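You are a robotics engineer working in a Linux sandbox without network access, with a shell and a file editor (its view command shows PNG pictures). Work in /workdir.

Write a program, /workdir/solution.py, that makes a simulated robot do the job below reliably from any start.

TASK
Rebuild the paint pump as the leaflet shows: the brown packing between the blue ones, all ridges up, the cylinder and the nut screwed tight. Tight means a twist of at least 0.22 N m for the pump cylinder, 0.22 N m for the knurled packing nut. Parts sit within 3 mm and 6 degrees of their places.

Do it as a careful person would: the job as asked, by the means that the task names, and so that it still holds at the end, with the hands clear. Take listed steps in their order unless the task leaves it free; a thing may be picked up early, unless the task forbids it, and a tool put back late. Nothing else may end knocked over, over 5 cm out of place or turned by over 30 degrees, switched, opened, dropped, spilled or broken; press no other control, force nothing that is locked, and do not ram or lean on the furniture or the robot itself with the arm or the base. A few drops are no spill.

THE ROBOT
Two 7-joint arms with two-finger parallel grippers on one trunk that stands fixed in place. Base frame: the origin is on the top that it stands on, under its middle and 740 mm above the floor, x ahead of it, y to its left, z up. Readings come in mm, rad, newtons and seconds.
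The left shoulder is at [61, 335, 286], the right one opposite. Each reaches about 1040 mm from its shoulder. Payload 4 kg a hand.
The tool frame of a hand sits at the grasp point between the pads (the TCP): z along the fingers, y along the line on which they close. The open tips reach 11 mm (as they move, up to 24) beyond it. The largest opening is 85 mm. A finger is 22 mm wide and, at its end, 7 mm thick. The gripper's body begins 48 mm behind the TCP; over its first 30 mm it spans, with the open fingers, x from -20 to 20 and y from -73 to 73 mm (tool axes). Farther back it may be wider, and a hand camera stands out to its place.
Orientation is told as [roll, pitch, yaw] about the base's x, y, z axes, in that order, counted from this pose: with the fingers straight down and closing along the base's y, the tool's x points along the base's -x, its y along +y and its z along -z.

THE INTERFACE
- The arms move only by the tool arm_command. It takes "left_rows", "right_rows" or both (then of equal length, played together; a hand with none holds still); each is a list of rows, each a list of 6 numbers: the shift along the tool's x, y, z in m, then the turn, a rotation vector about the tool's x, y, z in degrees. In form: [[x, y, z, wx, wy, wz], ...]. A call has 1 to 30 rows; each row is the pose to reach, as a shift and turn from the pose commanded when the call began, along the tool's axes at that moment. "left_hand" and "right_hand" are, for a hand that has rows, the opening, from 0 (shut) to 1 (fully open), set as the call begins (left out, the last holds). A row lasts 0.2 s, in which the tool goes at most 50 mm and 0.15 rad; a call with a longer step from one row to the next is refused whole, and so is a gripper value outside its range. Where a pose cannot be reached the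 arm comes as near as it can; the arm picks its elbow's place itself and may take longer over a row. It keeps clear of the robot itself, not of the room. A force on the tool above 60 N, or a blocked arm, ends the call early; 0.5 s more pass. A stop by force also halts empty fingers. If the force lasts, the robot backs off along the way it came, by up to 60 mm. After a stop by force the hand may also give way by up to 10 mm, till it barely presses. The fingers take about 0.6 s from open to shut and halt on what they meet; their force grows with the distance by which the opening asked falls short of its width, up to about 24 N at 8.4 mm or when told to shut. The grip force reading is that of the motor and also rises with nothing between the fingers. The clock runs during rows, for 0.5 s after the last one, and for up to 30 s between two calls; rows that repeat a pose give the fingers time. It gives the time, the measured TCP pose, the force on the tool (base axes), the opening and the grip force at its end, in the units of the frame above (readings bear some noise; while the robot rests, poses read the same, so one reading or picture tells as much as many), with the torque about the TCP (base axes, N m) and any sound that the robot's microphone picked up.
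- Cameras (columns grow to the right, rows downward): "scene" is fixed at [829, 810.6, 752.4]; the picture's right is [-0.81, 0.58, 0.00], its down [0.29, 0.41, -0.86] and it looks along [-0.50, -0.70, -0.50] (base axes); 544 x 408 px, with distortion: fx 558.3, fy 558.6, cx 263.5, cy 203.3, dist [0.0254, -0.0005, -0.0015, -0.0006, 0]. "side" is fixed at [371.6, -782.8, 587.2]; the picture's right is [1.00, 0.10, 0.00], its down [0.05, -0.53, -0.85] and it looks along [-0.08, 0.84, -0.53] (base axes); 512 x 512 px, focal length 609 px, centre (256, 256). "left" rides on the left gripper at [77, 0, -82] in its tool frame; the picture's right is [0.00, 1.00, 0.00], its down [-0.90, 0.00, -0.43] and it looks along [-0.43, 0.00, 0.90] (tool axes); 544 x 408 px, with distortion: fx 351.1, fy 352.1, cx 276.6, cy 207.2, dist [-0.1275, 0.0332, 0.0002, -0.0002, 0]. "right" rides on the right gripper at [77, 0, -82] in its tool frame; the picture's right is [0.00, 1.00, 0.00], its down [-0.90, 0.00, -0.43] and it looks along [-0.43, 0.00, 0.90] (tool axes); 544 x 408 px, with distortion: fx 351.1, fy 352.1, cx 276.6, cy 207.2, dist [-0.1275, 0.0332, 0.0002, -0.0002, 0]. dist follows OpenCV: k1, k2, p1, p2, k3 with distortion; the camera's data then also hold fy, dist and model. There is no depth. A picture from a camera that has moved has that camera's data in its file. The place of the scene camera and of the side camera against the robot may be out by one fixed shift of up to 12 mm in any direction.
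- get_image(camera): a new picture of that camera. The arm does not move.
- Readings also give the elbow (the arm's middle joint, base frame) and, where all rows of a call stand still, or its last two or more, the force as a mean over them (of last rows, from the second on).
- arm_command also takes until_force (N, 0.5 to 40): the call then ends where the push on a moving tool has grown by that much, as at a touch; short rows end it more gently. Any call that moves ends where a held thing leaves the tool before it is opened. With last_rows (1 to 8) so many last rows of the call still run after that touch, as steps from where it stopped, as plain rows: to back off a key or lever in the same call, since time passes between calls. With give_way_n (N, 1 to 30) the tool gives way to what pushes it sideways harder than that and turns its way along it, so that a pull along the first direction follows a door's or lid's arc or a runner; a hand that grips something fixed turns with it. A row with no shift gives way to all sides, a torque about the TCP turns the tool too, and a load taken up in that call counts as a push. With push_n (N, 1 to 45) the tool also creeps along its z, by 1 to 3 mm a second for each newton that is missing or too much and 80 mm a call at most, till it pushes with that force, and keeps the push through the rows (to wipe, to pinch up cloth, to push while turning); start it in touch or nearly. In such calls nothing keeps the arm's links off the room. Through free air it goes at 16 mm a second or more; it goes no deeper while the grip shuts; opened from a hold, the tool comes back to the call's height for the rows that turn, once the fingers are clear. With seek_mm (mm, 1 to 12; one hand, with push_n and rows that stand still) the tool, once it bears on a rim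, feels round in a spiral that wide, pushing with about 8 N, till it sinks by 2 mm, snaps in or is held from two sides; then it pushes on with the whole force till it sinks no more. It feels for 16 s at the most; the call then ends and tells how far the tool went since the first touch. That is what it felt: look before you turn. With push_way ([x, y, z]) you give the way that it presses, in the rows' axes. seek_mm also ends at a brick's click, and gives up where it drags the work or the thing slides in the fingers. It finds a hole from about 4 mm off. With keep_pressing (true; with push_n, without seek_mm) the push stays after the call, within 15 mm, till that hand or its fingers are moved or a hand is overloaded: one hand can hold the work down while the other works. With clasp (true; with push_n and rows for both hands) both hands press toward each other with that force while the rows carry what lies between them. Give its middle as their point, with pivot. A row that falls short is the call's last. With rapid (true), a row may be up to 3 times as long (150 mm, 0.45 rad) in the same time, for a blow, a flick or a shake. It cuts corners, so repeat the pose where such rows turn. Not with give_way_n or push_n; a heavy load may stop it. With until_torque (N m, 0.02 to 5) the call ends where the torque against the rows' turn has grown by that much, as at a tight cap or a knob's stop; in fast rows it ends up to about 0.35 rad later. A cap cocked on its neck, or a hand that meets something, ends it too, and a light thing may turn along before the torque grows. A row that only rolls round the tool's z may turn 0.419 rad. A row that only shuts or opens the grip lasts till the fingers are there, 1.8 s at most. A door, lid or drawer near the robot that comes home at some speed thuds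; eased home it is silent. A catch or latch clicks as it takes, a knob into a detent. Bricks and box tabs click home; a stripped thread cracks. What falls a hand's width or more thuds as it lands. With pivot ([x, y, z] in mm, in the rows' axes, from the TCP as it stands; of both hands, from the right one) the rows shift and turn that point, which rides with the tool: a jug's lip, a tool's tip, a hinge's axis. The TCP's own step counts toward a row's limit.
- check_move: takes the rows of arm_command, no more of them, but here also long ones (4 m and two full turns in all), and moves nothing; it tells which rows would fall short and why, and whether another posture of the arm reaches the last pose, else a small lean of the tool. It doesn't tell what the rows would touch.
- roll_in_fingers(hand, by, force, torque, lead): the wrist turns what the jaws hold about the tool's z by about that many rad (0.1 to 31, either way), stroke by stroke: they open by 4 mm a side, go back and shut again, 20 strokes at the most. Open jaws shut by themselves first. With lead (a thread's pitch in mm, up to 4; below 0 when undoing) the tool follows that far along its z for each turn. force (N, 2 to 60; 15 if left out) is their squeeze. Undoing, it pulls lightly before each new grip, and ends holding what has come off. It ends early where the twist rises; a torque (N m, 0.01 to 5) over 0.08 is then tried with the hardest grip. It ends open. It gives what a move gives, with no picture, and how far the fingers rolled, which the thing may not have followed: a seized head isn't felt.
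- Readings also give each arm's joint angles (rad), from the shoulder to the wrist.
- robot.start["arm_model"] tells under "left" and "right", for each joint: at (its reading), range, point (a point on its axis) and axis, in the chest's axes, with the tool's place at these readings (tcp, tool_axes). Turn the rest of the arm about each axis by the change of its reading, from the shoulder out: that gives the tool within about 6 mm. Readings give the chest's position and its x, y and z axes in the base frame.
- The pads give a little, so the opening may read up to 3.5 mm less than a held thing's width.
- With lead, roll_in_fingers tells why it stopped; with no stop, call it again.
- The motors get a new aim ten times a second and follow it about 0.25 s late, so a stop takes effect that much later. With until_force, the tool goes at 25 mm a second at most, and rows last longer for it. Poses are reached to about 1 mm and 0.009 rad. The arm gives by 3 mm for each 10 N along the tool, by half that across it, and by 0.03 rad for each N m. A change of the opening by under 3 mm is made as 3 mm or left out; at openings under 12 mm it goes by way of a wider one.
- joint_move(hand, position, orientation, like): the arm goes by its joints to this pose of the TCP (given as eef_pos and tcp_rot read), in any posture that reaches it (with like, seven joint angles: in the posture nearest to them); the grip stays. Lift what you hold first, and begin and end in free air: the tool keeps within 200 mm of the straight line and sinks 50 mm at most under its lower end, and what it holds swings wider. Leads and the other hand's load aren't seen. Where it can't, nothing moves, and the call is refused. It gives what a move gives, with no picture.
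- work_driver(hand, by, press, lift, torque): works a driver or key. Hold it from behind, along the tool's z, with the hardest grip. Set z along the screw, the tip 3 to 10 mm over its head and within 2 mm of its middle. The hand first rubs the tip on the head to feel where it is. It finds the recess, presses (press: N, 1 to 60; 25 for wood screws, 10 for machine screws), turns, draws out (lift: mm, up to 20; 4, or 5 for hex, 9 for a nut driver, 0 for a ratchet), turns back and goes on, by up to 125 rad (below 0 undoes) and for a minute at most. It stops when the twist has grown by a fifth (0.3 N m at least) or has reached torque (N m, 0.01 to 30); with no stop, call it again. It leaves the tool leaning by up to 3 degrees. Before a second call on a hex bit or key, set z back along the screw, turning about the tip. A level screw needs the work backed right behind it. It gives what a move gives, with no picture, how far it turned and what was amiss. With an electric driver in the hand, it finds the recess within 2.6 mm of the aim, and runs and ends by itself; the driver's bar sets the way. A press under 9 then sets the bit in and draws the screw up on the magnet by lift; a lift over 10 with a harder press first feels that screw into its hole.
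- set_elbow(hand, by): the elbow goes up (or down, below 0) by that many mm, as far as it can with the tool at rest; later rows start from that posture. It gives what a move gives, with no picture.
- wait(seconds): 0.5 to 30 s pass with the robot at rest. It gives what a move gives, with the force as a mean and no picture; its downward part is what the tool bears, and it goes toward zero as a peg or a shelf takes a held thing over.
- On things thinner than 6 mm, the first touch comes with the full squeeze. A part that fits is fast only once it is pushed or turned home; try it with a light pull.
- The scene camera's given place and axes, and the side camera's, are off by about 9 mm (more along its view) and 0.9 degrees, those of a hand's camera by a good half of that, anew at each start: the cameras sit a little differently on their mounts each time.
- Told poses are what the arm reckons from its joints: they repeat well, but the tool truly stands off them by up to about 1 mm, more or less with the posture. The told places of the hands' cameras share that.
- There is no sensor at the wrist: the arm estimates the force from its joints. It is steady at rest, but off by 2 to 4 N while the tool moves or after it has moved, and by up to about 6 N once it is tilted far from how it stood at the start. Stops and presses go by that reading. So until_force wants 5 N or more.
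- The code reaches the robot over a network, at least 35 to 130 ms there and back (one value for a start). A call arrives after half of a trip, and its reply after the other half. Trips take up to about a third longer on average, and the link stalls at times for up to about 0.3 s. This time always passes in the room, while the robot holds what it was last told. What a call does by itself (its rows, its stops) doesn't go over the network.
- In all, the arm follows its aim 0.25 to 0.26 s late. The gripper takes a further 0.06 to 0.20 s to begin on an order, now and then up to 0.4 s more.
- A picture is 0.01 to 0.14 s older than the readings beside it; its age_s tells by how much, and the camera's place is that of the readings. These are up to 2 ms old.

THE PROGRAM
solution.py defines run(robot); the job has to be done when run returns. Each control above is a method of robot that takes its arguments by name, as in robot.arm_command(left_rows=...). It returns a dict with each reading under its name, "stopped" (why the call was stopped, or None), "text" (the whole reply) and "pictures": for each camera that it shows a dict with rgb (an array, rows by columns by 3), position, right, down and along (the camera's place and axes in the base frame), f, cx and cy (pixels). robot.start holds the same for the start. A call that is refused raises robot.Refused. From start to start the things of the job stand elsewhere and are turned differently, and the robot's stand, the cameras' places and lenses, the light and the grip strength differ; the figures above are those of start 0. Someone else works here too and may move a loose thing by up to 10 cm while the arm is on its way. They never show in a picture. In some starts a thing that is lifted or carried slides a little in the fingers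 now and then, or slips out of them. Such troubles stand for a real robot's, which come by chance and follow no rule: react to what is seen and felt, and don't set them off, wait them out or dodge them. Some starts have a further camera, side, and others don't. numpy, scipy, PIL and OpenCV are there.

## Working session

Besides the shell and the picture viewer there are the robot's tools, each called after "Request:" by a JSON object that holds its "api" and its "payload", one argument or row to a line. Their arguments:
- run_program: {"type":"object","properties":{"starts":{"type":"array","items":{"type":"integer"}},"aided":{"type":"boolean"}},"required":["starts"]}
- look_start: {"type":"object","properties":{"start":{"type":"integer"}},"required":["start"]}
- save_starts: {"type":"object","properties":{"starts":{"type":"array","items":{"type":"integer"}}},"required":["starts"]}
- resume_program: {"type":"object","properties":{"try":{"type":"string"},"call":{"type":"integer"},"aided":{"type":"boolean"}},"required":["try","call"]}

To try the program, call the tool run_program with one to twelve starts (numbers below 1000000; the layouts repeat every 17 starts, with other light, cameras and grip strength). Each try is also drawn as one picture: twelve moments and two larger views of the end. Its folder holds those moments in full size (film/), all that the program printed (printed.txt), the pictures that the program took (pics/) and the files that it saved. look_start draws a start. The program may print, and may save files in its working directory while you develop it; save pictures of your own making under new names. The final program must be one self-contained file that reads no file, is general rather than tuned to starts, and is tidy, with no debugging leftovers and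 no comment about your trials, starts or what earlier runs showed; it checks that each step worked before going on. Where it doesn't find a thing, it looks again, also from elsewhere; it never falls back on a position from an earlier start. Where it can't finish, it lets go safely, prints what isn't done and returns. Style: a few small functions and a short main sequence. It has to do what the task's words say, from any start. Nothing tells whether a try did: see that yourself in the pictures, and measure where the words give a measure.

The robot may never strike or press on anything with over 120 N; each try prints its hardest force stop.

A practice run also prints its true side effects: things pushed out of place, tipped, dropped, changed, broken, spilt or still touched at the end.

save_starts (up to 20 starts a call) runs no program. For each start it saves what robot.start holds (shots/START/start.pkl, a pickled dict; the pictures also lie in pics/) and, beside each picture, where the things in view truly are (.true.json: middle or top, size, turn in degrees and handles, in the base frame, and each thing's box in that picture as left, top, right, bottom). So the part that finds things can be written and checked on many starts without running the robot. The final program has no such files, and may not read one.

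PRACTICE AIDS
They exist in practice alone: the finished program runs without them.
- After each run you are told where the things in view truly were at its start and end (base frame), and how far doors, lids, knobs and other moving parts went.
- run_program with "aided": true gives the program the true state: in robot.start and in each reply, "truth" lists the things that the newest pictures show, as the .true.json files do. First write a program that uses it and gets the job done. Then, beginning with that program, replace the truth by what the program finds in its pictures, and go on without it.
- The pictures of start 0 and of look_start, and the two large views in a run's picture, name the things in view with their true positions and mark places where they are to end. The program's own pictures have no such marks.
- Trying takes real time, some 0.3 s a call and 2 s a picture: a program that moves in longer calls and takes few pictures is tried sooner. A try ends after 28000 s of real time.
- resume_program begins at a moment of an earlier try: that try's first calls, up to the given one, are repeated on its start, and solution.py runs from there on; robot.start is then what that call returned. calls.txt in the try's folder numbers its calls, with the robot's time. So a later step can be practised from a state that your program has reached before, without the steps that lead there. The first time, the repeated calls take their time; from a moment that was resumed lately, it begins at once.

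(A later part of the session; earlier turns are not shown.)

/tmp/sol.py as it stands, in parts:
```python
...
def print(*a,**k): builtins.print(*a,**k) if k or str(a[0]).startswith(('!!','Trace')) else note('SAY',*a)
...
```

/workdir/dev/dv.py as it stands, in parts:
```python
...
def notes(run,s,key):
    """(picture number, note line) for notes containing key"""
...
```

```bash
cd /workdir; cat dev/src/h_job.py; cat dev/x_drop.py; cat dev/dv.py
```

```text
# ---------------------------------------------------------------- picking and placing

LEANS = (0.0, -0.12, 0.12, -0.24, 0.24, 0.36, -0.36, 0.5)
STEEP_LEANS = (-1.05, -0.9, -0.75, -0.5, -0.25, 0.0, 0.25, 0.5, 0.7)  # for parts that have fallen over
FEELING = np.vstack([np.zeros((2, 3)), 1.1 * toward(circle(6)), 2.2 * toward(circle(8))])  # offsets to try


def load_of(part, foot, up):
    radius, height = part.shape.radius, part.shape.height
    inset = min(0.6 * radius, height / 2)
    return Load(foot, up, foot + (inset - part.slack) * up, foot + (height - inset) * up, radius, 30 if part is NUT else part.width)


def grasp_of(part, lie, axes):
    """The load that a hand with these axes takes up: just over the low corner of leaning pads,
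    and with the fingertips clear of the bench or the board."""
    slope, middle = axes[2, 0], part.middle(lie)
    floor = np.clip(lie.foot[2] - part.shape.depth(lie.up), 0, BOARD_TOP)
    corner = max(middle[2] - 8 if lie.tilt else lie.foot[2] + part.grip, floor + 0.5)
    inset = 0.7 / max(abs(slope), 0.7 / 11)
    tips = tip_reach(part.width) * UP - np.sign(slope) * (11 - inset) * AHEAD
    return load_of(part, tips + (lie.foot - at(middle, corner + inset * abs(slope))) @ axes, lie.up @ axes)


def upright_lean(load):
    """The lean of the hand at which its load stands upright."""
    return np.arctan2(-load.up[0], -load.up[2])


def way_down(part, foot, load, axes):
    """Poses from well over a place down to where the load's foot is there."""
    grasp = foot - axes @ load.foot
    close = grasp + (part.slack + 20) * UP
    return [(close - share * 85 * axes[:, 2], axes) for share in (1, 0.66, 0.33, 0)] + [(grasp, axes)]


def place_way(part, pump, load, axes):
    """Poses from over the pump down to where a part is let go."""
    return [(at(pump, z) - axes @ load.foot, axes) for z in (part.rim + part.slack + 25, part.let_go)]


def grasps(arm, part, lean, sides, alone=False):
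    """The stances over a part from which an arm can take it, and the load that it then has."""
    def way(axes):
        return way_down(part, lie.foot, grasp_of(part, lie, axes), axes)

    def snags(axes):
        """The cost of fingers that meet a board, close where they did in vain, or close askew."""
        half, tip = part.opening / 2, tip_reach(part.opening)
        tips = product((-13, -4, 4, 13), (-half - 9, 1 - half, half - 1, half + 9), (tip, tip - 8, tip - 16))
        tips = way(axes)[-1][0] + np.array(list(tips)) @ axes.T
        return np.maximum(arm.cell.floor(tips) - tips[:, 2], 0).sum() + 8 * (axes[:, 1] @ arm.cell.missed) ** 2 + 140 * (axes[:, 1] @ lie.up) ** 2

    lie = arm.cell.loose[part]
    load = grasp_of(part, lie, hand_axes(sides[0], lean))
    stances = arm.stances(arm.space(part.opening, load, [part], alone), way, [lean], sides)
    return ranked(s._replace(cost=s.cost + snags(s.axes)) for s in stances), load


def plans(cell, part):
    """The arms, leans and sides with which an upright part can be both taken and fitted, the best first."""
    found = []
    for lean, arm in product(LEANS, cell.arms.values()):
        picks, load = grasps(arm, part, lean, SIDES, alone=True)
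        space = arm.space(part.opening, load, [part, HOUSING], alone=True)
        places = picks and arm.stances(space, lambda axes: place_way(part, cell.vise, load, axes), [lean])
        if places:
            cost = (30 if part is SEAT else 16) * abs(lean) + (arm is not cell.busy) + picks[0].cost + places[0].cost
            found.append((cost, arm, lean, SIDES, place))
    return [plan[1:] for plan in sorted(found, key=lambda plan: plan[0])]


def righting_lean(part, load):
    """The lean at which to set a load down, and how far from upright that leaves it:
    so that it topples onto its foot, or else on its side."""
    goal = upright_lean(load)
    new = np.clip(goal, -1.1, 0.87)
    if abs(goal - new) > np.arctan2(part.shape.radius - 2, part.shape.height / 2):
        new = np.clip(goal - np.sign(goal) * np.pi / 2, -1.1, 0.87)
    return new, abs(goal - new)


def righting_plans(cell, part):
    """The arms, leans and sides with which a fallen part can be taken and turned toward upright, the best first."""
    lie, found = cell.loose[part], []
    choices = bearing(lie.up) + np.add.outer([0, np.pi], [0, -0.3, 0.3]) if 0 < lie.tilt < 3 else [SIDES]
    for lean, arm, sides in product(STEEP_LEANS, cell.arms.values(), choices):
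        picks, load = grasps(arm, part, lean, sides, alone=True)
        if picks:
            new, left = righting_lean(part, load)
            cost = 25 * left + 3 * (lean ** 2 + new ** 2) + (arm is not cell.busy) + picks[0].cost
            found.append((cost, arm, lean, sides, lay_down))
    return [plan[1:] for plan in sorted(found, key=lambda plan: plan[0])]


def choose(cell, part):
    """The plans for a part as it lies; where there are none, the fingers may come closer to low things."""
    for margin in (8, 0):
        cell.margin = margin
        found = (not cell.loose[part].tilt and plans(cell, part)) or righting_plans(cell, part)
        if found:
            return found
    raise Lost(f"no hand can take the {part.name} where it seems to lie")


def spot(arm, part, reach):
    """Find a part close to where it is taken to be; gives the way down to it."""
    view, axes, lie = arm.look(), arm.aim[1], arm.cell.loose[part]
    fix = locate(view, part.shape.fallen if lie.tilt else part.shape, lie.foot, reach, axes=lie.axes)._replace(axes=lie.axes)
    note('spot', part.name, fix.foot, (fix.foot - lie.foot).round(1), round(fix.score, 2), round(likeness(view, part, fix.foot), 2))
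    if fix.score < (0.35 if part is ROD else 0.45):
        raise Lost(f"the {part.name} is not where it was")
    arm.cell.loose[part] = fix
    return [tcp for tcp, _ in way_down(part, fix.foot, grasp_of(part, fix, axes), axes)]


def pick(arm, part):
    """From a stance over a part, take it and lift it."""
    arm.move(spot(arm, part, 12)[-2])
    hover, *_, close, grasp = spot(arm, part, 3)
    arm.settle(grasp, step=5, until_force=9)
    lie = arm.cell.loose[part]
    load = load_of(part, (lie.foot - arm.tcp) @ arm.axes * [1, 0, 1], unit(lie.up @ arm.aim[1] * [1, 0, 1]))
    short = length(arm.tcp - grasp)
    if short < BOARD_TOP + 2:
        arm.grip(0, rows=4)
    if abs(arm.width + 0.5 - part.width) > 2.5:
        arm.cell.missed = arm.axes[:, 1]
        raise (NoWay if short > 3 else Lost)(f"the fingers missed the {part.name}")
    arm.load = load
    del arm.cell.loose[part]
    arm.move(close, step=6, hold=0)
    arm.move(hover)


def check_hold(arm, part):
    """See whether the held part has slid. The picture leaves its distance in doubt; things mostly slide down."""
    if part is BALL:
        return
    view, (radius, height) = arm.look(), part.shape.edges[0]
    foot = view.tcp + view.tool_axes @ arm.load.foot
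    fix = locate(view, part.shape, foot - (part.slack / 2 - 2) * UP, 4, rise=part.slack / 2 + 2, lean=0.02)
    top = fix.foot + height * fix.up
    slide, ray, along = top - height * UP - foot, unit(top - view.eye), np.cross(view.tool_axes[:, 1], UP)
    slide -= np.clip(slide @ along / (ray @ along), -55 / radius, 55 / radius) * ray
    note('inhand', part.name, arm.load.foot, slide @ view.tool_axes, np.degrees(fix.axes[:2, 2]).round(1), round(fix.score, 2))
    if fix.score < 0.35:
        raise NoWay(f"the {part.name} sits askew in the fingers")
    if length(slide) > 2.5:
        arm.load = load_of(part, arm.load.foot + slide @ view.tool_axes * [1, 0, 1], arm.load.up)


def place(arm, part):
    """Carry the held part to the pump and lower it, feeling for the way in."""
    def over(place, z):
        return at(place, z) - arm.aim[1] @ arm.load.foot

    def foot():
        return arm.tcp + arm.axes @ arm.load.foot

    check_hold(arm, part)
    space = arm.space(part.opening, without=[HOUSING])
    arm.travel(arm.stances(space, lambda axes: place_way(part, arm.pump, arm.load, axes), [upright_lean(arm.load)]))
    for offset in FEELING:
        if not offset.any():
            arm.move(place_way(part, arm.pump, arm.load, arm.aim[1])[0][0])
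            check_hold(arm, part)
        if arm.settle(over(arm.pump + offset, part.rim + 3), step=5, until_force=9):
            arm.move(arm.aim[0] - (part.rim + 3 - part.let_go) * UP, step=2.5, until_force=6)
        if foot()[2] > part.past and part in STROKES:
            check_hold(arm, part)
        note('lowered', part.name, foot() - at(arm.pump, 0), offset)
        if foot()[2] < part.past:
            return
        arm.move(over(foot(), max(part.rim, foot()[2]) + 3), step=10, hold=0)
    arm.move(over(arm.pump, part.rim + part.slack + 25))
    raise NoWay(f"the {part.name} does not go in")


def lay_down(arm, part):
    """Set the held part down on the bare bench, as near to upright as the hand can lean; failing that, below the hand."""
    def way(axes, spot):
        up, corners = axes @ arm.load.up, np.array([list(product(*box.T)) for box in hand_boxes(0)])
        under = (arm.load.foot - corners) @ axes[2]
        level = max(part.shape.depth(up), under[0].max() + 1.5, under[1:].max() + BOARD_TOP + 3)
        return way_down(part, at(spot - part.shape.height / 2 * up, level), arm.load, axes)

    lean, space = -np.arcsin(arm.aim[1][2, 0]), arm.space(part.opening)
    for new in (righting_lean(part, arm.load)[0], lean):
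        with suppress(NoWay):
            axes = arm.travel(ranked(
                s._replace(cost=s.cost + rank + CHANCE.uniform(0, 4)) for rank, spot in enumerate(arm.cell.free_spots(arm.tcp))
                for s in arm.stances(space, lambda axes: way(axes, spot), [new]))).axes
            arm.move(arm.tcp + 85 * axes[:, 2], until_force=9)
            break
    arm.move(at(arm.aim[0], way(arm.aim[1], arm.tcp)[-1][0][2]), step=4, until_force=6)


def transfer(part, arm, lean, sides, deliver):
    """Take a part and deliver it. However that ends, the hand is left empty and the part's last place is noted."""
    arm.other.park()
    arm.cell.busy = arm
    arm.grip(part.opening)
    arm.travel(grasps(arm, part, lean, sides)[0])
    try:
        pick(arm, part)
        deliver(arm, part)
    except NoWay:
        if arm.load is not NO_LOAD:
            lay_down(arm, part)
        raise
    finally:
        arm.cell.loose.setdefault(part, Fix(at(arm.tcp + arm.axes @ arm.load.foot, 0), pointing(arm.axes @ arm.load.up)))
        arm.withdraw(part.width + 9)


def seated(arm, part, level):
    """Whether a part is seen to sit in the pump at a height; in doubt it is looked at from other sides."""
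    foot, shape = at(arm.pump, level), SEAT_HOLE if part is SEAT else part.shape
    distance = 190 if part.rim < 100 and part is not CYLINDER else 210
    for view in views_round(arm, foot + shape.height * UP, distance, SLANTS if part is SEAT else OVERHEAD):
        note('inspect', part.name, locate(view, shape, foot, 3).foot - foot, round(view.match(shape, foot, 1)[0], 2), round(likeness(view, part, foot), 2))
        clear = max(part.clear, view.match(BARE_HOLE, foot, 1)[0] * (part is SEAT))
        if view.match(shape, foot, 1)[0] >= clear and (part.tint == STEEL or likeness(view, part, foot) > 0.2):
            return True
    return False


def fit(cell, part):
    """Bring a part into the pump. Where a plan fails the next is tried; a part that is gone is looked for."""
    level, failed, tried = part.home + THREAD_TRAVEL * (part in STROKES), 0, []
    cell.missed, cell.deadline = np.zeros(3), cell.state["clock"] + 1200
    for _ in range(16):
        lie = cell.loose[part]
        try:
            choices = choose(cell, part)
            transfer(part, *choices[failed % len(choices)])
        except NoWay as trouble:
            print(f"Trying another way: {trouble}.")
            failed += 1
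            if cell.loose[part] is lie:
                continue
        except (Lost, Slipped) as trouble:
            print(f"Looking again: {trouble}.")
            if isinstance(trouble, Lost):
                tried.append(part.middle(lie))
        if apart(cell.loose[part].foot, cell.vise) < 45:
            cell.top = max(cell.top, level + part.shape.height)
            if seated(cell.busy, part, level):
                del cell.loose[part]
                return
        search(cell, part, tried)
    raise Trouble(f"the {part.name} can't be brought into the pump")


# ---------------------------------------------------------------- screwing

STROKES = {CYLINDER: 9, NUT: 7}  # to run them down their threads
STROKE, THREAD_TRAVEL, PITCH, TORQUE = 2.8, 6.3, 2, 0.28


def stroke(arm, opening):
    """Grip, turn clockwise while following the thread down, let go and turn back."""
    tcp, axes = arm.aim
    arm.through([arm.aim] * 3 + [(tcp - UP, axes @ spin(UP, a)) for a in [*np.linspace(0, STROKE, 8), STROKE]], 0)
    turn = bearing(arm.aim[1][:, 0] @ axes)
    arm.through([arm.aim] * 2 + [(tcp, axes @ spin(UP, a)) for a in np.linspace(turn, 0, 8)], opening)


def screw(arm, part):
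    """Run a part down its thread and tighten it; tells whether the twist reached TORQUE."""
    def way(axes):
        return [(tcp + 70 * UP, axes)] + [(tcp, axes @ spin(UP, angle)) for angle in np.linspace(0, STROKE, 8)]

    tcp = at(arm.pump, part.home + part.grip + tip_reach(part.width))
    arm.grip(part.opening)
    axes = arm.travel(arm.stances(arm.space(without=[HOUSING]), way)).axes
    try:
        for strokes in (STROKES[part], 2, 2, 4):
            arm.settle(tcp, axes=axes, step=20, opening=part.opening)
            for _ in range(strokes):
                stroke(arm, part.opening)
            arm.move(arm.aim[0], axes @ spin(UP, STROKE / 2 - 0.4))
            reply = arm.call("roll_in_fingers", hand=arm.hand, by=0.5, force=30, lead=PITCH, torque=TORQUE)
            arm.aim = arm.tcp, arm.axes
            if "rose to the torque" in reply["text"]:
                return True
        return False
    finally:
        arm.withdraw(part.opening)


def tighten(cell, part):
    for arm in (cell.busy, cell.busy.other):
        with suppress(NoWay):
            arm.other.park()
            cell.busy = arm
            if screw(arm, part) and seated(arm, part, part.home):
                return
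    raise Trouble(f"the {part.name} is not both down and tight")


def run(robot):
    cell, done = Cell(robot), 0
    try:
        survey(cell)
        for done, part in enumerate(PARTS):
            fit(cell, part)
            if part in STROKES:
                tighten(cell, part)
        print("The pump is rebuilt.")
    except (Trouble, robot.Refused) as trouble:
        print(f"Stopped: {trouble}. Not done: {', '.join(part.name for part in PARTS[done:])}.")
    for arm in cell.arms.values():
        arm.park()

_RNG=np.random.default_rng()
_DROP={}
_place=place
def place(arm,part):
    if not _DROP.pop(part,0): return _place(arm,part)
    if _RNG.uniform()<0.55:
        arm.move(arm.aim[0]+_RNG.uniform(0,80)*arm.aim[1][:,2]); step=_RNG.uniform(0,10)*UP
    else:
        space=arm.space(part.opening,without=[HOUSING])
        goal=arm.stances(space,lambda axes:place_way(part,arm.pump,arm.load,axes),[upright_lean(arm.load)])[0]
        route=[arm.joints]+next(arm.space().routes(arm.joints,goal.joints))
        s=_RNG.uniform(0.05,0.7)*(len(route)-1); k=int(s); q=route[k]+(s-k)*(route[k+1]-route[k])
        for w in route[1:k+1]+[q]: arm.swing(w,*skeleton(arm.hand,w)[2:])
        step=unit(at(goal.tcp-arm.tcp,0))*_RNG.uniform(0,12)
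    tcp,axes=arm.aim
    note('DROP',part.name,(tcp+axes@arm.load.foot).round(),step.round(),arm.cell.state['clock'])
    arm.load=NO_LOAD
    arm.through([(tcp+k*step,axes) for k in (1,2,3)],part.width+_RNG.uniform(3,9))
    raise Slipped('dropped on purpose')
_search=search
def search(cell,part,tried):
    cell.deadline=min(cell.deadline,cell.t0+450)
    if cell.state['clock']>cell.t0+600: raise Trouble('time cap')
    _search(cell,part,tried)
import builtins
def print(*a,**k): builtins.print(*a,**k) if k or str(a[0]).startswith(('!!','Trace')) else note('SAY',*a)
def run(robot):
    cell=Cell(robot); survey(cell)
    for p in PARTS: _DROP[p]=_RNG.uniform()<_SHARE
    for part in PARTS:
        cell.t0=cell.state['clock']
        if cell.t0>_CAP: return
        try:
            fit(cell,part)
            if part in STROKES: tighten(cell,part)
        except Trouble as e:
            print('!!',part.name,e); note('!!',part.name,e); cell.loose.pop(part,0)
            if part in (CYLINDER,ROD): return
_SHARE,_CAP=0.8,1900
import sys,glob,pickle,json; sys.path.insert(0,'/workdir'); sys.path.insert(0,'/workdir/dev')
import types
S=types.ModuleType('S'); exec(''.join(open(f).read() for f in sorted(glob.glob('/workdir/dev/src/[a-h]_*.py'))),S.__dict__); S.note=lambda *a:print('   #',*a)
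globals().update({k:v for k,v in S.__dict__.items() if not k.startswith('__')})
from view import mont
np.set_printoptions(precision=2,suppress=True,linewidth=200)
def rundir(run): return glob.glob(f'/workdir/runs/{run:03d}_*')[0]
def load(run,k,mount=None):
    f=glob.glob(f'{rundir(run)}/p{k:03d}_*.pkl')[0]; p,r,s,m=pickle.load(open(f,'rb')); h=f.split('_')[-2]
    if h not in SHOULDER: return View(p)
    class R:
        def get_image(self,camera): return {'pictures':{camera:p}}
    class C: state=s; robot=R()
    a=Arm(C(),h); a.mount=m[h] if mount is None else mount[h] if isinstance(mount,dict) else mount
    v=a.look(); v.truth=r.get('truth'); v.hand=h; v.mounts=m; v.state=s; return v
def show(v,items,centre,half=40,sc=4,gamma=1):
    u,w=np.round(v.project(centre)).astype(int)
    im=cv2.getRectSubPix(v.rgb[:,:,::-1].copy(),(2*half+1,2*half+1),(float(u),float(w)))
    im=cv2.resize(im,None,fx=sc,fy=sc,interpolation=cv2.INTER_CUBIC)
    if gamma!=1: im=((im/255.)**gamma*255).astype(np.uint8)
    for sh,fx in items:
        _,px,_=v.trace(sh,fx[0],fx[1]); px=px[v.shows(px)]
        for q in (px-[u-half,w-half]+.5)*sc-.5: cv2.circle(im,tuple(np.round(q).astype(int).tolist()),1,(255,0,255),-1)
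    return im
def use(run,s):
    import dv; dv.rundir=lambda r=0:f'/workdir/runs/{run:03d}_start{s}'
def notes(run,s,key):
    """(picture number, note line) for notes containing key"""
    n=0; out=[]
    for l in open(f'/workdir/runs/{run:03d}_start{s}/log.txt'):
        w=l.split()
        if len(w)>2 and w[1]=='picture': n=int(w[2])
        elif l.startswith('   #') and key in l: out.append((n,l[5:].strip()))
    return out
```

```bash
cd /workdir; for s in 0 8 13 5; do echo == $s; grep -E '^   # (DROP|SAY|close|wide|found|!!|spot)' runs/042_start$s/log.txt | sed 's/np.float64//g' | grep -i ball | cut -c1-170 | head -40; done
```

```text
== 0
   # spot valve ball [ 294.56 -212.65   18.  ] [ 0.5  1.2 -0. ] 0.58 0.95
   # spot valve ball [ 295.66 -212.65   18.  ] [ 1.1  0.  -0. ] 0.66 0.93
   # DROP valve ball [ 295. -212.   89.] [0. 0. 8.] 134.1
   # close valve ball [ 296. -213.    8.] 0.0 3 [ 295.17 -212.28   16.01] 0.0 0.61 0.61
   # wide valve ball [ 296. -213.   10.] [([295.0, -212.0, 15.0], 0.64)] 3
   # found valve ball [ 295.17 -212.28   17.  ] [-0. -0.  1.]
   # spot valve ball [ 294.94 -212.77    9.  ] [-0.2 -0.5  0. ] 0.84 0.53
   # spot valve ball [ 295.06 -212.68    9.  ] [ 0.1  0.1 -0. ] 0.73 0.34
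   # close valve ball [ 295. -212.    8.] 0.0 3 [ 292.43 -220.89   16.54] 0.0 0.55 0.55
   # wide valve ball [ 295. -212.   10.] [([292.0, -221.0, 16.0], 0.63)] 3
   # wide valve ball [ 495. -212.   10.] [] 0
   # found valve ball [ 292.43 -220.89   17.  ] [-0. -0.  1.]
   # spot valve ball [ 292.14 -221.82    9.  ] [-0.3 -0.9  0. ] 0.8 0.54
   # spot valve ball [ 292.46 -221.45    9.  ] [ 0.3  0.4 -0. ] 0.74 0.32
   # close valve ball [ 293. -221.    8.] 0.0 3 [ 291.12 -225.64   16.01] 0.0 0.61 0.61
   # wide valve ball [ 293. -221.   10.] [([291.0, -226.0, 16.0], 0.65)] 6
   # close valve ball [ 270. -378.    4.] 0.63 2 [ 291.12 -225.64   16.01] 0.0 0.61 0.61
   # close valve ball [ 160. -127.    7.] 0.53 3 [ 291.12 -225.64   16.01] 0.0 0.61 0.61
   # found valve ball [ 291.12 -225.64   17.  ] [-0. -0.  1.]
   # spot valve ball [ 291.29 -226.49    9.  ] [ 0.2 -0.8  0. ] 0.85 0.52
   # spot valve ball [ 291.26 -225.8     9.  ] [-0.   0.7  0. ] 0.71 0.34
   # close valve ball [ 291. -226.    8.] 0.0 3 [ 286.59 -232.39   16.18] 0.0 0.59 0.59
   # wide valve ball [ 291. -226.   10.] [([270.0, -378.0, 4.0], 0.69)] 5
   # close valve ball [ 270. -378.    4.] 0.69 2 [ 286.59 -232.39   16.18] 0.0 0.59 0.59
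   # found valve ball [ 286.59 -232.39   17.  ] [-0. -0.  1.]
   # spot valve ball [ 286.8  -232.95    9.  ] [ 0.2 -0.6  0. ] 0.83 0.52
   # spot valve ball [ 287.04 -232.79    9.  ] [ 0.2  0.2 -0. ] 0.68 0.31
   # close valve ball [ 287. -232.    8.] 0.0 3 [ 279.63 -241.24   16.11] 0.0 0.56 0.56
   # wide valve ball [ 287. -232.   10.] [([280.0, -241.0, 16.0], 0.64)] 4
   # close valve ball [ 273. -378.    5.] 0.57 2 [ 279.63 -241.24   16.11] 0.0 0.56 0.56
   # found valve ball [ 279.63 -241.24   17.  ] [-0. -0.  1.]
   # spot valve ball [ 279.81 -242.1     9.  ] [ 0.2 -0.9  0. ] 0.79 0.53
   # spot valve ball [ 279.85 -241.6     9.  ] [ 0.   0.5 -0. ] 0.68 0.29
   # close valve ball [ 280. -242.    8.] 0.0 3 [ 275.94 -245.94   16.16] 0.0 0.59 0.59
   # wide valve ball [ 280. -242.   10.] [([276.0, -246.0, 16.0], 0.66)] 5
   # close valve ball [ 271. -379.    4.] 0.63 2 [ 275.94 -245.94   16.16] 0.0 0.59 0.59
   # found valve ball [ 275.94 -245.94   17.  ] [-0.  0.  1.]
   # spot valve ball [ 277.38 -236.78    9.  ] [ 1.4  9.2 -0. ] 0.71 0.1
   # spot valve ball [ 277.2 -233.5    9. ] [-0.2  3.3 -0. ] 0.49 0.02
   # SAY Looking again: the fingers missed the valve ball.
== 8
   # spot valve ball [ 248.84 -277.39   18.  ] [ 0.4 -1.   0. ] 0.65 0.97
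   # spot valve ball [ 247.71 -276.85   18.  ] [-1.1  0.5 -0. ] 0.66 0.94
   # DROP valve ball [ 248. -277.  127.] [0. 0. 4.] 230.2
   # close valve ball [ 248. -277.    8.] 0.0 3 [ 249.95 -275.38   22.36] 0.0 0.47 0.47
   # wide valve ball [ 248. -277.   10.] [([249.0, -277.0, 25.0], 0.66)] 3
   # close valve ball [ 326. -384.   10.] 0.39 3 [ 249.95 -275.38   22.36] 0.0 0.47 0.47
   # wide valve ball [ 448. -277.   10.] [([338.0, -383.0, 4.0], 0.53)] 1
   # wide valve ball [ 348. -103.   10.] [([343.0, 1.0, 3.0], 0.57)] 4
   # close valve ball [343.   1.   3.] 0.57 3 [347.11   2.55   3.23] 0.0 0.53 0.53
   # close valve ball [ 272. -178.    7.] 0.38 3 [347.11   2.55   3.23] 0.0 0.53 0.53
   # wide valve ball [ 148. -103.   10.] [([157.0, -10.0, 9.0], 0.48)] 10
   # close valve ball [157. -10.   9.] 0.48 3 [347.11   2.55   3.23] 0.0 0.53 0.53
   # close valve ball [ 159. -127.   10.] 0.47 3 [347.11   2.55   3.23] 0.0 0.53 0.53
   # close valve ball [   8. -182.   12.] 0.44 0 [347.11   2.55   3.23] 0.0 0.53 0.53
   # close valve ball [  69. -130.    9.] 0.41 3 [  69.44 -127.31    8.82] 0.0 0.55 0.55
   # found valve ball [  69.44 -127.31    8.  ] [0. 0. 1.]
   # SAY Looking again: no hand can take the valve ball where it seems to lie.
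   # close valve ball [  69. -127.    8.] 0.55 3 [  70.35 -128.85   12.52] 0.0 0.45 0.35
   # wide valve ball [  69. -127.   10.] [([70.0, -129.0, 11.0], 0.51)] 7
   # close valve ball [ 70. -11.  11.] 0.47 2 [  70.35 -128.85   12.52] 0.0 0.45 0.35
   # close valve ball [ -55. -214.   22.] 0.45 3 [ -73.55 -210.61    4.46] 0.0 0.63 0.63
   # found valve ball [ -73.55 -210.61    8.  ] [ 0. -0.  1.]
   # spot valve ball [ -69.21 -212.89    0.  ] [ 4.3 -2.3  0. ] 0.91 0.99
   # spot valve ball [ -67.62 -213.48   -0.  ] [ 1.6 -0.6 -0. ] 0.87 0.99
   # SAY Looking again: the fingers missed the valve ball.
   # close valve ball [ -68. -213.    8.] 0.87 3 [ -54.81 -208.13   38.65] 0.0 0.38 0.38
   # wide valve ball [ -68. -213.   10.] [([-152.0, -326.0, 32.0], 0.41)] 2
   # close valve ball [-152. -326.   32.] 0.41 0 [ -54.81 -208.13   38.65] 0.0 0.38 0.38
   # close valve ball [ -33. -197.    6.] 0.4 0 [ -54.81 -208.13   38.65] 0.0 0.38 0.38
   # !! valve ball the valve ball is not to be found
   # spot ball guide [ 252.6  -347.15    9.  ] [ 1.1 -0.8 -0. ] 0.8 0.67
   # spot ball guide [ 251.78 -346.94    9.  ] [-0.8  0.2 -0. ] 0.82 0.9
== 13
   # spot valve ball [ 246.51 -126.61   18.  ] [ 3.1 -2.5 -0. ] 0.6 0.84
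   # spot valve ball [ 247.69 -126.5    18.  ] [ 1.2  0.1 -0. ] 0.6 0.81
   # DROP valve ball [192. -78. 117.] [-2.  2.  0.] 288.4
   # close valve ball [186. -70.   8.] 0.0 3 [188.08 -74.68  20.19] 0.0 0.31 0.31
   # wide valve ball [186. -70.  10.] [([247.0, -127.0, 16.0], 0.46)] 4
   # close valve ball [ 247. -127.   16.] 0.46 3 [ 246.83 -126.34   15.44] 0.0 0.44 0.44
   # close valve ball [ 69. -29.  10.] 0.42 0 [ 246.83 -126.34   15.44] 0.0 0.44 0.44
   # wide valve ball [386. -70.  10.] [([248.0, -126.0, 18.0], 0.55)] 3
   # wide valve ball [286. 103.  10.] [([158.0, -33.0, 5.0], 0.49)] 5
   # close valve ball [158. -33.   5.] 0.49 3 [157.47 -30.14   9.33] 0.0 0.47 0.47
   # close valve ball [204. 158.   5.] 0.48 3 [157.47 -30.14   9.33] 0.0 0.47 0.47
   # close valve ball [347. 104.   6.] 0.47 3 [347.88 101.56   5.08] 0.0 0.53 0.53
   # wide valve ball [ 86. 103.  10.] [([159.0, 90.0, 11.0], 0.53)] 7
   # close valve ball [159.  90.  11.] 0.53 3 [347.88 101.56   5.08] 0.0 0.53 0.53
   # close valve ball [70. 88. 10.] 0.42 3 [347.88 101.56   5.08] 0.0 0.53 0.53
   # wide valve ball [-14. -70.  10.] [([-74.0, -116.0, 10.0], 0.51)] 9
   # close valve ball [ -74. -116.   10.] 0.51 0 [347.88 101.56   5.08] 0.0 0.53 0.53
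   # close valve ball [-111. -112.   49.] 0.44 2 [ -74.17 -112.62    6.77] 0.0 0.55 0.55
   # close valve ball [ -57. -135.    9.] 0.41 2 [ -74.17 -112.62    6.77] 0.0 0.55 0.55
   # close valve ball [-91.   1.  48.] 0.41 0 [ -74.17 -112.62    6.77] 0.0 0.55 0.55
   # found valve ball [ -74.17 -112.62    8.  ] [0. 0. 1.]
   # SAY Looking again: no hand can take the valve ball where it seems to lie.
   # close valve ball [ -74. -113.    8.] 0.55 0 [ -74.17 -112.62    8.  ] 0.0 0 -0.1
   # !! valve ball the valve ball is not to be found
   # spot ball guide [ 286.4  -184.01    9.  ] [ 1.8 -3.2 -0. ] 0.79 0.99
   # spot ball guide [ 286.16 -183.75    9.  ] [-0.2  0.3 -0. ] 0.77 0.86
   # DROP ball guide [ 291. -175.  119.] [0. 0. 1.] 798.3
   # close ball guide [ 290. -177.   12.] 0.0 3 [ 290.48 -175.79   20.61] 0.0 0.84 0.84
   # found ball guide [ 290.48 -175.79   20.5 ] [0. 0. 1.]
   # spot ball guide [ 290.54 -175.35    9.  ] [ 0.1  0.4 -0. ] 0.73 0.92
   # spot ball guide [ 290.42 -175.45    9.  ] [-0.1 -0.1 -0. ] 0.73 0.56
== 5
   # spot valve ball [ 120.48 -130.25   18.  ] [-0.4  0.4 -0. ] 0.67 0.94
   # spot valve ball [ 119.56 -130.46   18.  ] [-0.9 -0.2  0. ] 0.69 0.89
   # DROP valve ball [ 161. -167.  153.] [ 6. -7.  0.] 186.3
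   # close valve ball [ 179. -186.    8.] 0.0 3 [ 169.37 -176.92   13.46] 0.0 0.54 0.54
   # wide valve ball [ 179. -186.   10.] [([120.0, -130.0, 16.0], 0.69)] 10
   # close valve ball [ 120. -130.   16.] 0.69 3 [ 119.75 -130.61   15.79] 0.0 0.73 0.73
   # found valve ball [ 119.75 -130.61   17.  ] [-0. -0.  1.]
   # spot valve ball [ 119.56 -130.06    9.  ] [-0.2  0.6  0. ] 0.78 0.62
   # spot valve ball [ 119.41 -130.47    9.  ] [-0.1 -0.4  0. ] 0.63 0.44
   # close valve ball [ 176. -168.    8.] 0.0 3 [ 198.32 -164.8    20.64] 0.0 0.31 0.31
   # wide valve ball [ 176. -168.   10.] [([79.0, -276.0, 4.0], 0.61)] 7
   # close valve ball [  79. -276.    4.] 0.61 0 [ 198.32 -164.8    20.64] 0.0 0.31 0.31
   # close valve ball [312. -73.  28.] 0.5 3 [317.38 -82.59   9.42] 0.0 0.41 0.41
   # close valve ball [137. -30.   4.] 0.47 3 [139.47 -35.25  11.09] 0.0 0.54 0.54
   # close valve ball [295. -95.  30.] 0.46 3 [325.86 -83.31   4.54] 0.0 0.63 0.63
   # found valve ball [325.86 -83.31   8.  ] [ 0. -0.  1.]
   # spot valve ball [323.4  -84.61   0.  ] [-2.5 -1.3  0. ] 0.91 0.99
   # spot valve ball [322.07 -85.87   0.  ] [-1.3 -1.3 -0. ] 0.87 0.99
   # SAY Looking again: the fingers missed the valve ball.
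   # close valve ball [322. -86.   8.] 0.87 3 [322.5  -85.5    6.75] 0.0 0.45 0.35
   # wide valve ball [322. -86.  10.] [([189.0, -161.0, 29.0], 0.59)] 9
   # close valve ball [ 189. -161.   29.] 0.59 3 [ 188.35 -160.69   29.67] 0.0 0.67 0.67
   # found valve ball [ 188.35 -160.69   26.  ] [-0.  0.  1.]
   # SAY Looking again: no hand can take the valve ball where it seems to lie.
   # close valve ball [ 188. -161.   26.] 0.67 3 [ 188.48 -160.97   29.36] 0.0 0.65 0.55
   # wide valve ball [ 188. -161.   10.] [([78.0, -277.0, 4.0], 0.65)] 12
   # close valve ball [  78. -277.    4.] 0.65 0 [ 188.48 -160.97   29.36] 0.0 0.65 0.55
   # close valve ball [135. -33.   5.] 0.58 2 [139.34 -36.71  12.73] 0.0 0.56 0.56
   # close valve ball [145. -45.   4.] 0.58 0 [139.34 -36.71  12.73] 0.0 0.56 0.56
   # close valve ball [ 220. -307.   10.] 0.48 3 [139.34 -36.71  12.73] 0.0 0.56 0.56
   # close valve ball [308. -67.  47.] 0.46 3 [326.03 -80.59   3.3 ] 0.0 0.67 0.57
   # close valve ball [285. -99.  42.] 0.45 3 [326.03 -80.59   3.3 ] 0.0 0.67 0.57
   # close valve ball [ 125. -150.    6.] 0.42 2 [326.03 -80.59   3.3 ] 0.0 0.67 0.57
   # found valve ball [326.03 -80.59   3.3 ] [0. 0. 1.]
   # spot valve ball [323.67 -83.62  -4.7 ] [-2.4 -3.   0. ] 0.92 0.99
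   # spot valve ball [322.88 -84.65  -4.7 ] [-0.8 -1.  -0. ] 0.86 0.99
   # SAY Looking again: the fingers missed the valve ball.
   # !! valve ball time cap
   # spot ball guide [101.88 -50.01   9.  ] [ 5.5 15.  -0. ] 0.33 0.09
   # SAY Looking again: the ball guide is not where it was.
```

```bash
cd /workdir; cat dev/log.py; cat dev/view.py; ls dev; ls runs/042_start0 | head -20; ls runs/042_start0 | wc -l; du -sh runs; df -h /workdir | tail -1
```

```text
import pickle as _pickle, time as _time, traceback as _tb
np.set_printoptions(precision=2, suppress=True, linewidth=220)
_LOG = open('log.txt', 'w', buffering=1)
def note(*a): print('   #', *a, file=_LOG)
class _Logged:
    def __init__(s, r):
        s.r, s.start, s.Refused, s.n, s.k, s.t0, s.state, s.h, s.truth = r, r.start, r.Refused, 0, 0, _time.time(), r.start, 'left', r.start.get('truth')
        _pickle.dump(dict(r.start), open('start.pkl', 'wb'))
    def get_image(s, camera):
        r = s.r.get_image(camera=camera); s.n += 1; s.k += 1; s.truth = r.get('truth')
        m = {h: a.mount for h, a in _CELL[0].arms.items()}
        _pickle.dump((r['pictures'][camera], {k: v for k, v in r.items() if k != 'pictures'}, {k: v for k, v in s.state.items() if k != 'pictures'}, m), open(f'p{s.n:03d}_{camera}_.pkl', 'wb'))
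        print(f'{s.k:4d} picture', s.n, camera, file=_LOG); return r
    def __getattr__(s, name):
        def f(**k):
            try: r = getattr(s.r, name)(**k)
            except s.Refused as e:
                print('     REFUSED', name, str(e)[:300], {a: np.round(b, 2).tolist() for a, b in k.items() if a in ('position', 'orientation', 'like')}, file=_LOG); raise
            s.state = r; s.k += 1
            h = s.h = k.get('hand') or ('left' if 'left_rows' in k else 'right' if 'right_rows' in k else s.h)
            extra = [l for l in r['text'].split('\n') if l.strip() and not l.startswith(('left_', 'right_', 'chest', 'clock', 'left joints allow', 'right joints allow'))]
            like = ['like', np.round(np.array(k['like']) - r[h + '_joint angles'], 1).tolist()] if 'like' in k and np.abs(np.array(k['like']) - r[h + '_joint angles']).max() > .15 else []
            print(f"{s.k:4d} {_time.time()-s.t0:5.0f} {r['clock']:6.1f} {name[:5]} {h[0]}", r[h+'_eef_pos'], np.round(r[h+'_tcp_rot'],2).tolist(), 'w', r[h+'_gripper_width'], r[h+'_finger_force'], 'F', r[h+'_force'], 'q', np.round(r[h+'_joint angles'], 1).tolist(), *like, *[e[:330] for e in extra], file=_LOG)
            return r
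        return f
_CELL = []
_init = Cell.__init__
def _cinit(self, robot):
    _CELL.append(self); _init(self, robot)
Cell.__init__ = _cinit
_fit = fit
def fit(cell, part):
    d = dict(vise=cell.vise, back=cell.back, leaflet=cell.leaflet, top=cell.top, laid={p.name: f for p, f in cell.laid.items()}, loose={p.name: tuple(f) for p, f in cell.loose.items()}, busy=cell.busy.hand,
             arms={h: (a.mount, a.pump) for h, a in cell.arms.items()})
    _pickle.dump(d, open(f'cell_{PARTS.index(part):02d}_{cell.robot.k}.pkl', 'wb')); note('fit', part.name, 'after call', cell.robot.k)
    _fit(cell, part)
_run = run
def run(robot):
    try: _run(_Logged(robot))
    except Exception: print(_tb.format_exc()[-900:]); note(_tb.format_exc())
import pickle,cv2,numpy as np,sys,glob
def mont(ims,cols=3,scale=1):
    h=max(i.shape[0] for i in ims); w=max(i.shape[1] for i in ims)
    ims=[cv2.copyMakeBorder(i,0,h-i.shape[0],0,w-i.shape[1],cv2.BORDER_CONSTANT) for i in ims]
    while len(ims)%cols: ims.append(ims[0]*0)
    m=np.vstack([np.hstack(ims[i:i+cols]) for i in range(0,len(ims),cols)])
    return cv2.resize(m,None,fx=scale,fy=scale,interpolation=cv2.INTER_CUBIC if scale>1 else cv2.INTER_AREA) if scale!=1 else m
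if __name__=='__main__':
    fs=sorted(sum([glob.glob(a) for a in sys.argv[3:]],[]))
    ims=[]
    for f in fs:
        im=cv2.imread(f) if f.endswith('png') else pickle.load(open(f,'rb'))[0]['rgb'][:,:,::-1].copy()
        cv2.putText(im,f.split('/')[-1][:-4],(4,14),0,.5,(0,255,255),1); ims.append(im)
    cv2.imwrite('/tmp/m.png',mont(ims,int(sys.argv[1]),float(sys.argv[2])))
cam.py
cases.py
dv.py
ed.py
kin.py
lay.py
lib0.py
log.py
m1.py
m2.py
m3.py
m4.py
m5.py
m6.py
m7.py
meas.py
mkres.sh
old
plan0.py
ridge.py
src
story.py
tblock.py
tfalse.py
tid.py
tplan.py
tr.py
tright.py
tsurvey.py
view.py
x_drop.py
x_resume.py
x_tumble.py
calls.txt
cell_00_36.pkl
cell_01_55.pkl
cell_02_279.pkl
cell_03_367.pkl
cell_04_415.pkl
cell_05_461.pkl
cell_06_537.pkl
cell_07_577.pkl
cell_08_650.pkl
cell_09_689.pkl
cell_10_729.pkl
cell_11_821.pkl
film
film.png
log.txt
p001_right_.pkl
p002_right_.pkl
p003_right_.pkl
p004_right_.pkl
257
9.2G	runs
/dev/vda        252G   11G   71G  14% /
```

```bash
cd /workdir; python3 - <<'E'
import sys; sys.path.insert(0,'dev')
from dv import *
for s in (0,8,13,5):
    print(s,[(n,l[:60]) for n,l in notes(42,s,'valve ball') if l.startswith(('DROP','close','wide'))][:8])
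E
```

```text
0 [(22, 'DROP valve ball [ 295. -212.   89.] [0. 0. 8.] 134.1'), (25, 'close valve ball [ 296. -213.    8.] 0.0 3 [ 295.17 -212.28 '), (28, 'wide valve ball [ 296. -213.   10.] [([295.0, -212.0, 15.0],'), (33, 'close valve ball [ 295. -212.    8.] 0.0 3 [ 292.43 -220.89 '), (36, 'wide valve ball [ 295. -212.   10.] [([292.0, -221.0, 16.0],'), (39, 'wide valve ball [ 495. -212.   10.] [] 0'), (44, 'close valve ball [ 293. -221.    8.] 0.0 3 [ 291.12 -225.64 '), (47, 'wide valve ball [ 293. -221.   10.] [([291.0, -226.0, 16.0],')]
8 [(35, 'DROP valve ball [ 248. -277.  127.] [0. 0. 4.] 230.2'), (38, 'close valve ball [ 248. -277.    8.] 0.0 3 [ 249.95 -275.38 '), (41, 'wide valve ball [ 248. -277.   10.] [([249.0, -277.0, 25.0],'), (44, 'close valve ball [ 326. -384.   10.] 0.39 3 [ 249.95 -275.38'), (47, 'wide valve ball [ 448. -277.   10.] [([338.0, -383.0, 4.0], '), (50, 'wide valve ball [ 348. -103.   10.] [([343.0, 1.0, 3.0], 0.5'), (53, 'close valve ball [343.   1.   3.] 0.57 3 [347.11   2.55   3.'), (56, 'close valve ball [ 272. -178.    7.] 0.38 3 [347.11   2.55  ')]
13 [(42, 'DROP valve ball [192. -78. 117.] [-2.  2.  0.] 288.4'), (45, 'close valve ball [186. -70.   8.] 0.0 3 [188.08 -74.68  20.1'), (48, 'wide valve ball [186. -70.  10.] [([247.0, -127.0, 16.0], 0.'), (51, 'close valve ball [ 247. -127.   16.] 0.46 3 [ 246.83 -126.34'), (55, 'close valve ball [ 69. -29.  10.] 0.42 0 [ 246.83 -126.34   '), (58, 'wide valve ball [386. -70.  10.] [([248.0, -126.0, 18.0], 0.'), (61, 'wide valve ball [286. 103.  10.] [([158.0, -33.0, 5.0], 0.49'), (64, 'close valve ball [158. -33.   5.] 0.49 3 [157.47 -30.14   9.')]
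5 [(32, 'DROP valve ball [ 161. -167.  153.] [ 6. -7.  0.] 186.3'), (35, 'close valve ball [ 179. -186.    8.] 0.0 3 [ 169.37 -176.92 '), (38, 'wide valve ball [ 179. -186.   10.] [([120.0, -130.0, 16.0],'), (41, 'close valve ball [ 120. -130.   16.] 0.69 3 [ 119.75 -130.61'), (46, 'close valve ball [ 176. -168.    8.] 0.0 3 [ 198.32 -164.8  '), (49, 'wide valve ball [ 176. -168.   10.] [([79.0, -276.0, 4.0], 0'), (51, 'close valve ball [  79. -276.    4.] 0.61 0 [ 198.32 -164.8 '), (54, 'close valve ball [312. -73.  28.] 0.5 3 [317.38 -82.59   9.4')]
```

```bash
cd /workdir; python3 dev/view.py 3 1 'runs/042_start13/p04[3-8]*' ; cp /tmp/m.png /tmp/m1.png;  python3 dev/view.py 3 1 'runs/042_start8/p03[6-8]*' 'runs/042_start0/p02[6-8]*'; cp /tmp/m.png /tmp/m2.png
```

```text
(no output)
```

View /tmp/m1.png

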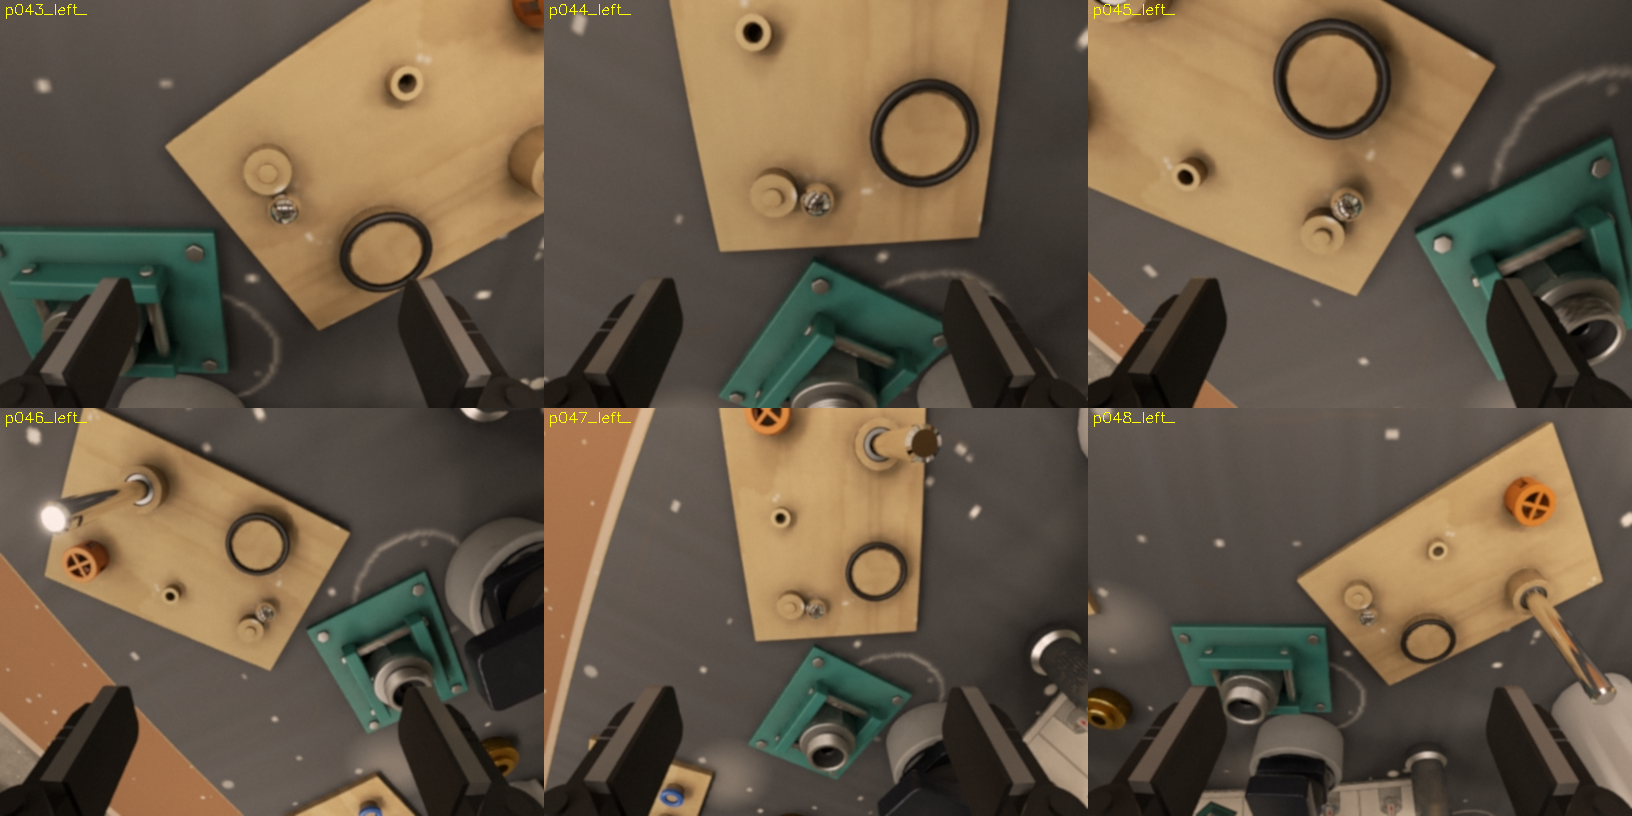

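View /tmp/m2.png

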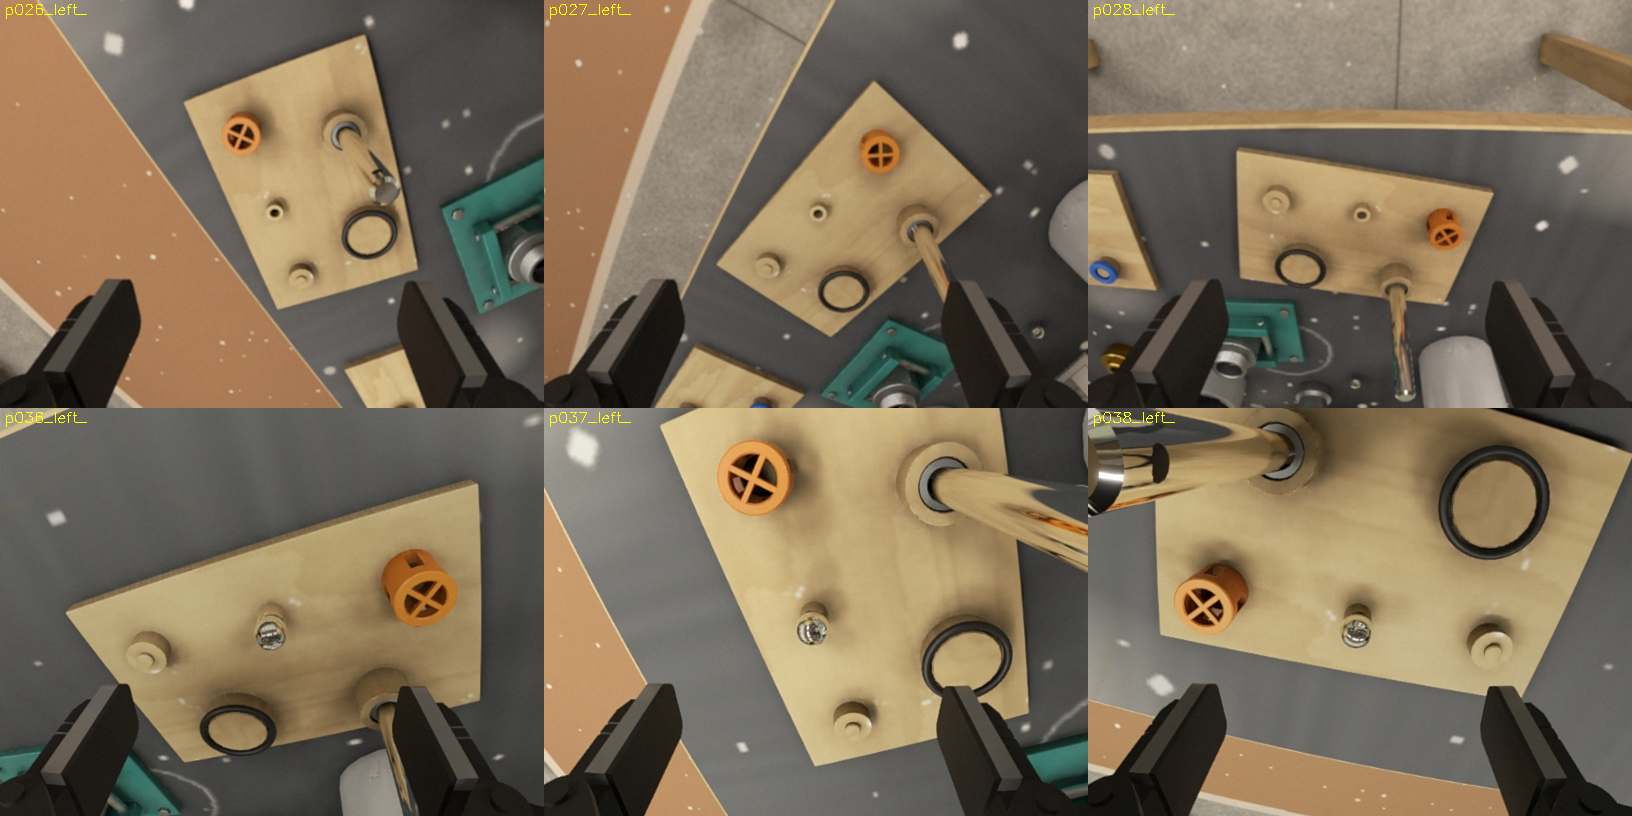

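```bash
cd /workdir; python3 - <<'E'
import glob,re,collections
T=collections.defaultdict(list)
for d in sorted(glob.glob('runs/042_*')):
    s=d.split('start')[1]; cur=None; t=0; st={}
    for l in open(d+'/log.txt'):
        w=l.split()
        if len(w)>3 and w[0].isdigit() and w[1].isdigit(): t=float(w[2])
        if l.startswith('   # fit'):
            if cur and st.get('d'): T[cur].append(f"{s}:{'FAIL' if st.get('f') else 'ok'}/{t-st['t']:.0f}")
            cur=l[9:].split(' after')[0]; st={'t':t}
        if l.startswith('   # DROP'): st['d']=1
        if l.startswith('   # !!'): st['f']=1
    if cur and st.get('d'): T[cur].append(f"{s}:{'FAIL' if st.get('f') else 'ok'}/{t-st['t']:.0f}")
for k,v in T.items(): print(k,v)
E
ls runs | awk -F_ '{print $1}' | uniq -c | awk '{printf "%s(%s) ",$2,$1}'; grep -l 'DROP valve ball' runs/*/log.txt; grep -l 'DROP piston' runs/*/log.txt
```

```text
valve ball ['0:FAIL/503', '11:FAIL/508', '13:FAIL/455', '5:FAIL/706', '6:ok/82', '8:FAIL/506']
green gland ['0:ok/71', '1:ok/110', '13:FAIL/369']
lower blue packing ['0:ok/147', '1:ok/144', '13:ok/95']
brown packing ['0:ok/68', '1:ok/84']
upper blue packing ['0:ok/70', '1:ok/110', '13:ok/200']
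brass gland ['0:ok/198', '1:ok/66']
packing nut ['0:ok/170']
ball guide ['1:ok/71', '13:ok/149', '3:ok/271', '5:ok/533', '6:FAIL/459']
black seal ['1:ok/110', '13:ok/153', '3:ok/78', '6:ok/76', '8:ok/153']
piston rod ['1:ok/386', '13:ok/237', '3:FAIL/498', '6:FAIL/461']
valve seat ['11:ok/68', '13:ok/158', '3:ok/54', '5:ok/97', '6:ok/90', '8:ok/114']
pump cylinder ['11:FAIL/512', '3:ok/400', '6:ok/175', '8:FAIL/491']
002(1) 003(1) 004(1) 005(1) 006(1) 007(1) 008(1) 009(1) 010(1) 011(1) 012(1) 013(1) 014(1) 015(1) 016(1) 017(1) 018(1) 019(1) 020(1) 021(1) 022(1) 023(6) 024(4) 025(4) 026(8) 027(1) 028(8) 029(8) 030(4) 031(4) 032(8) 033(1) 034(1) 035(1) 036(1) 037(12) 040(12) 041(12) 042(8) runs/031_start9/log.txt
runs/042_start0/log.txt
runs/042_start11/log.txt
runs/042_start13/log.txt
runs/042_start5/log.txt
runs/042_start6/log.txt
runs/042_start8/log.txt
runs/031_start14/log.txt
runs/031_start3/log.txt
runs/042_start1/log.txt
runs/042_start13/log.txt
runs/042_start3/log.txt
runs/042_start6/log.txt
```

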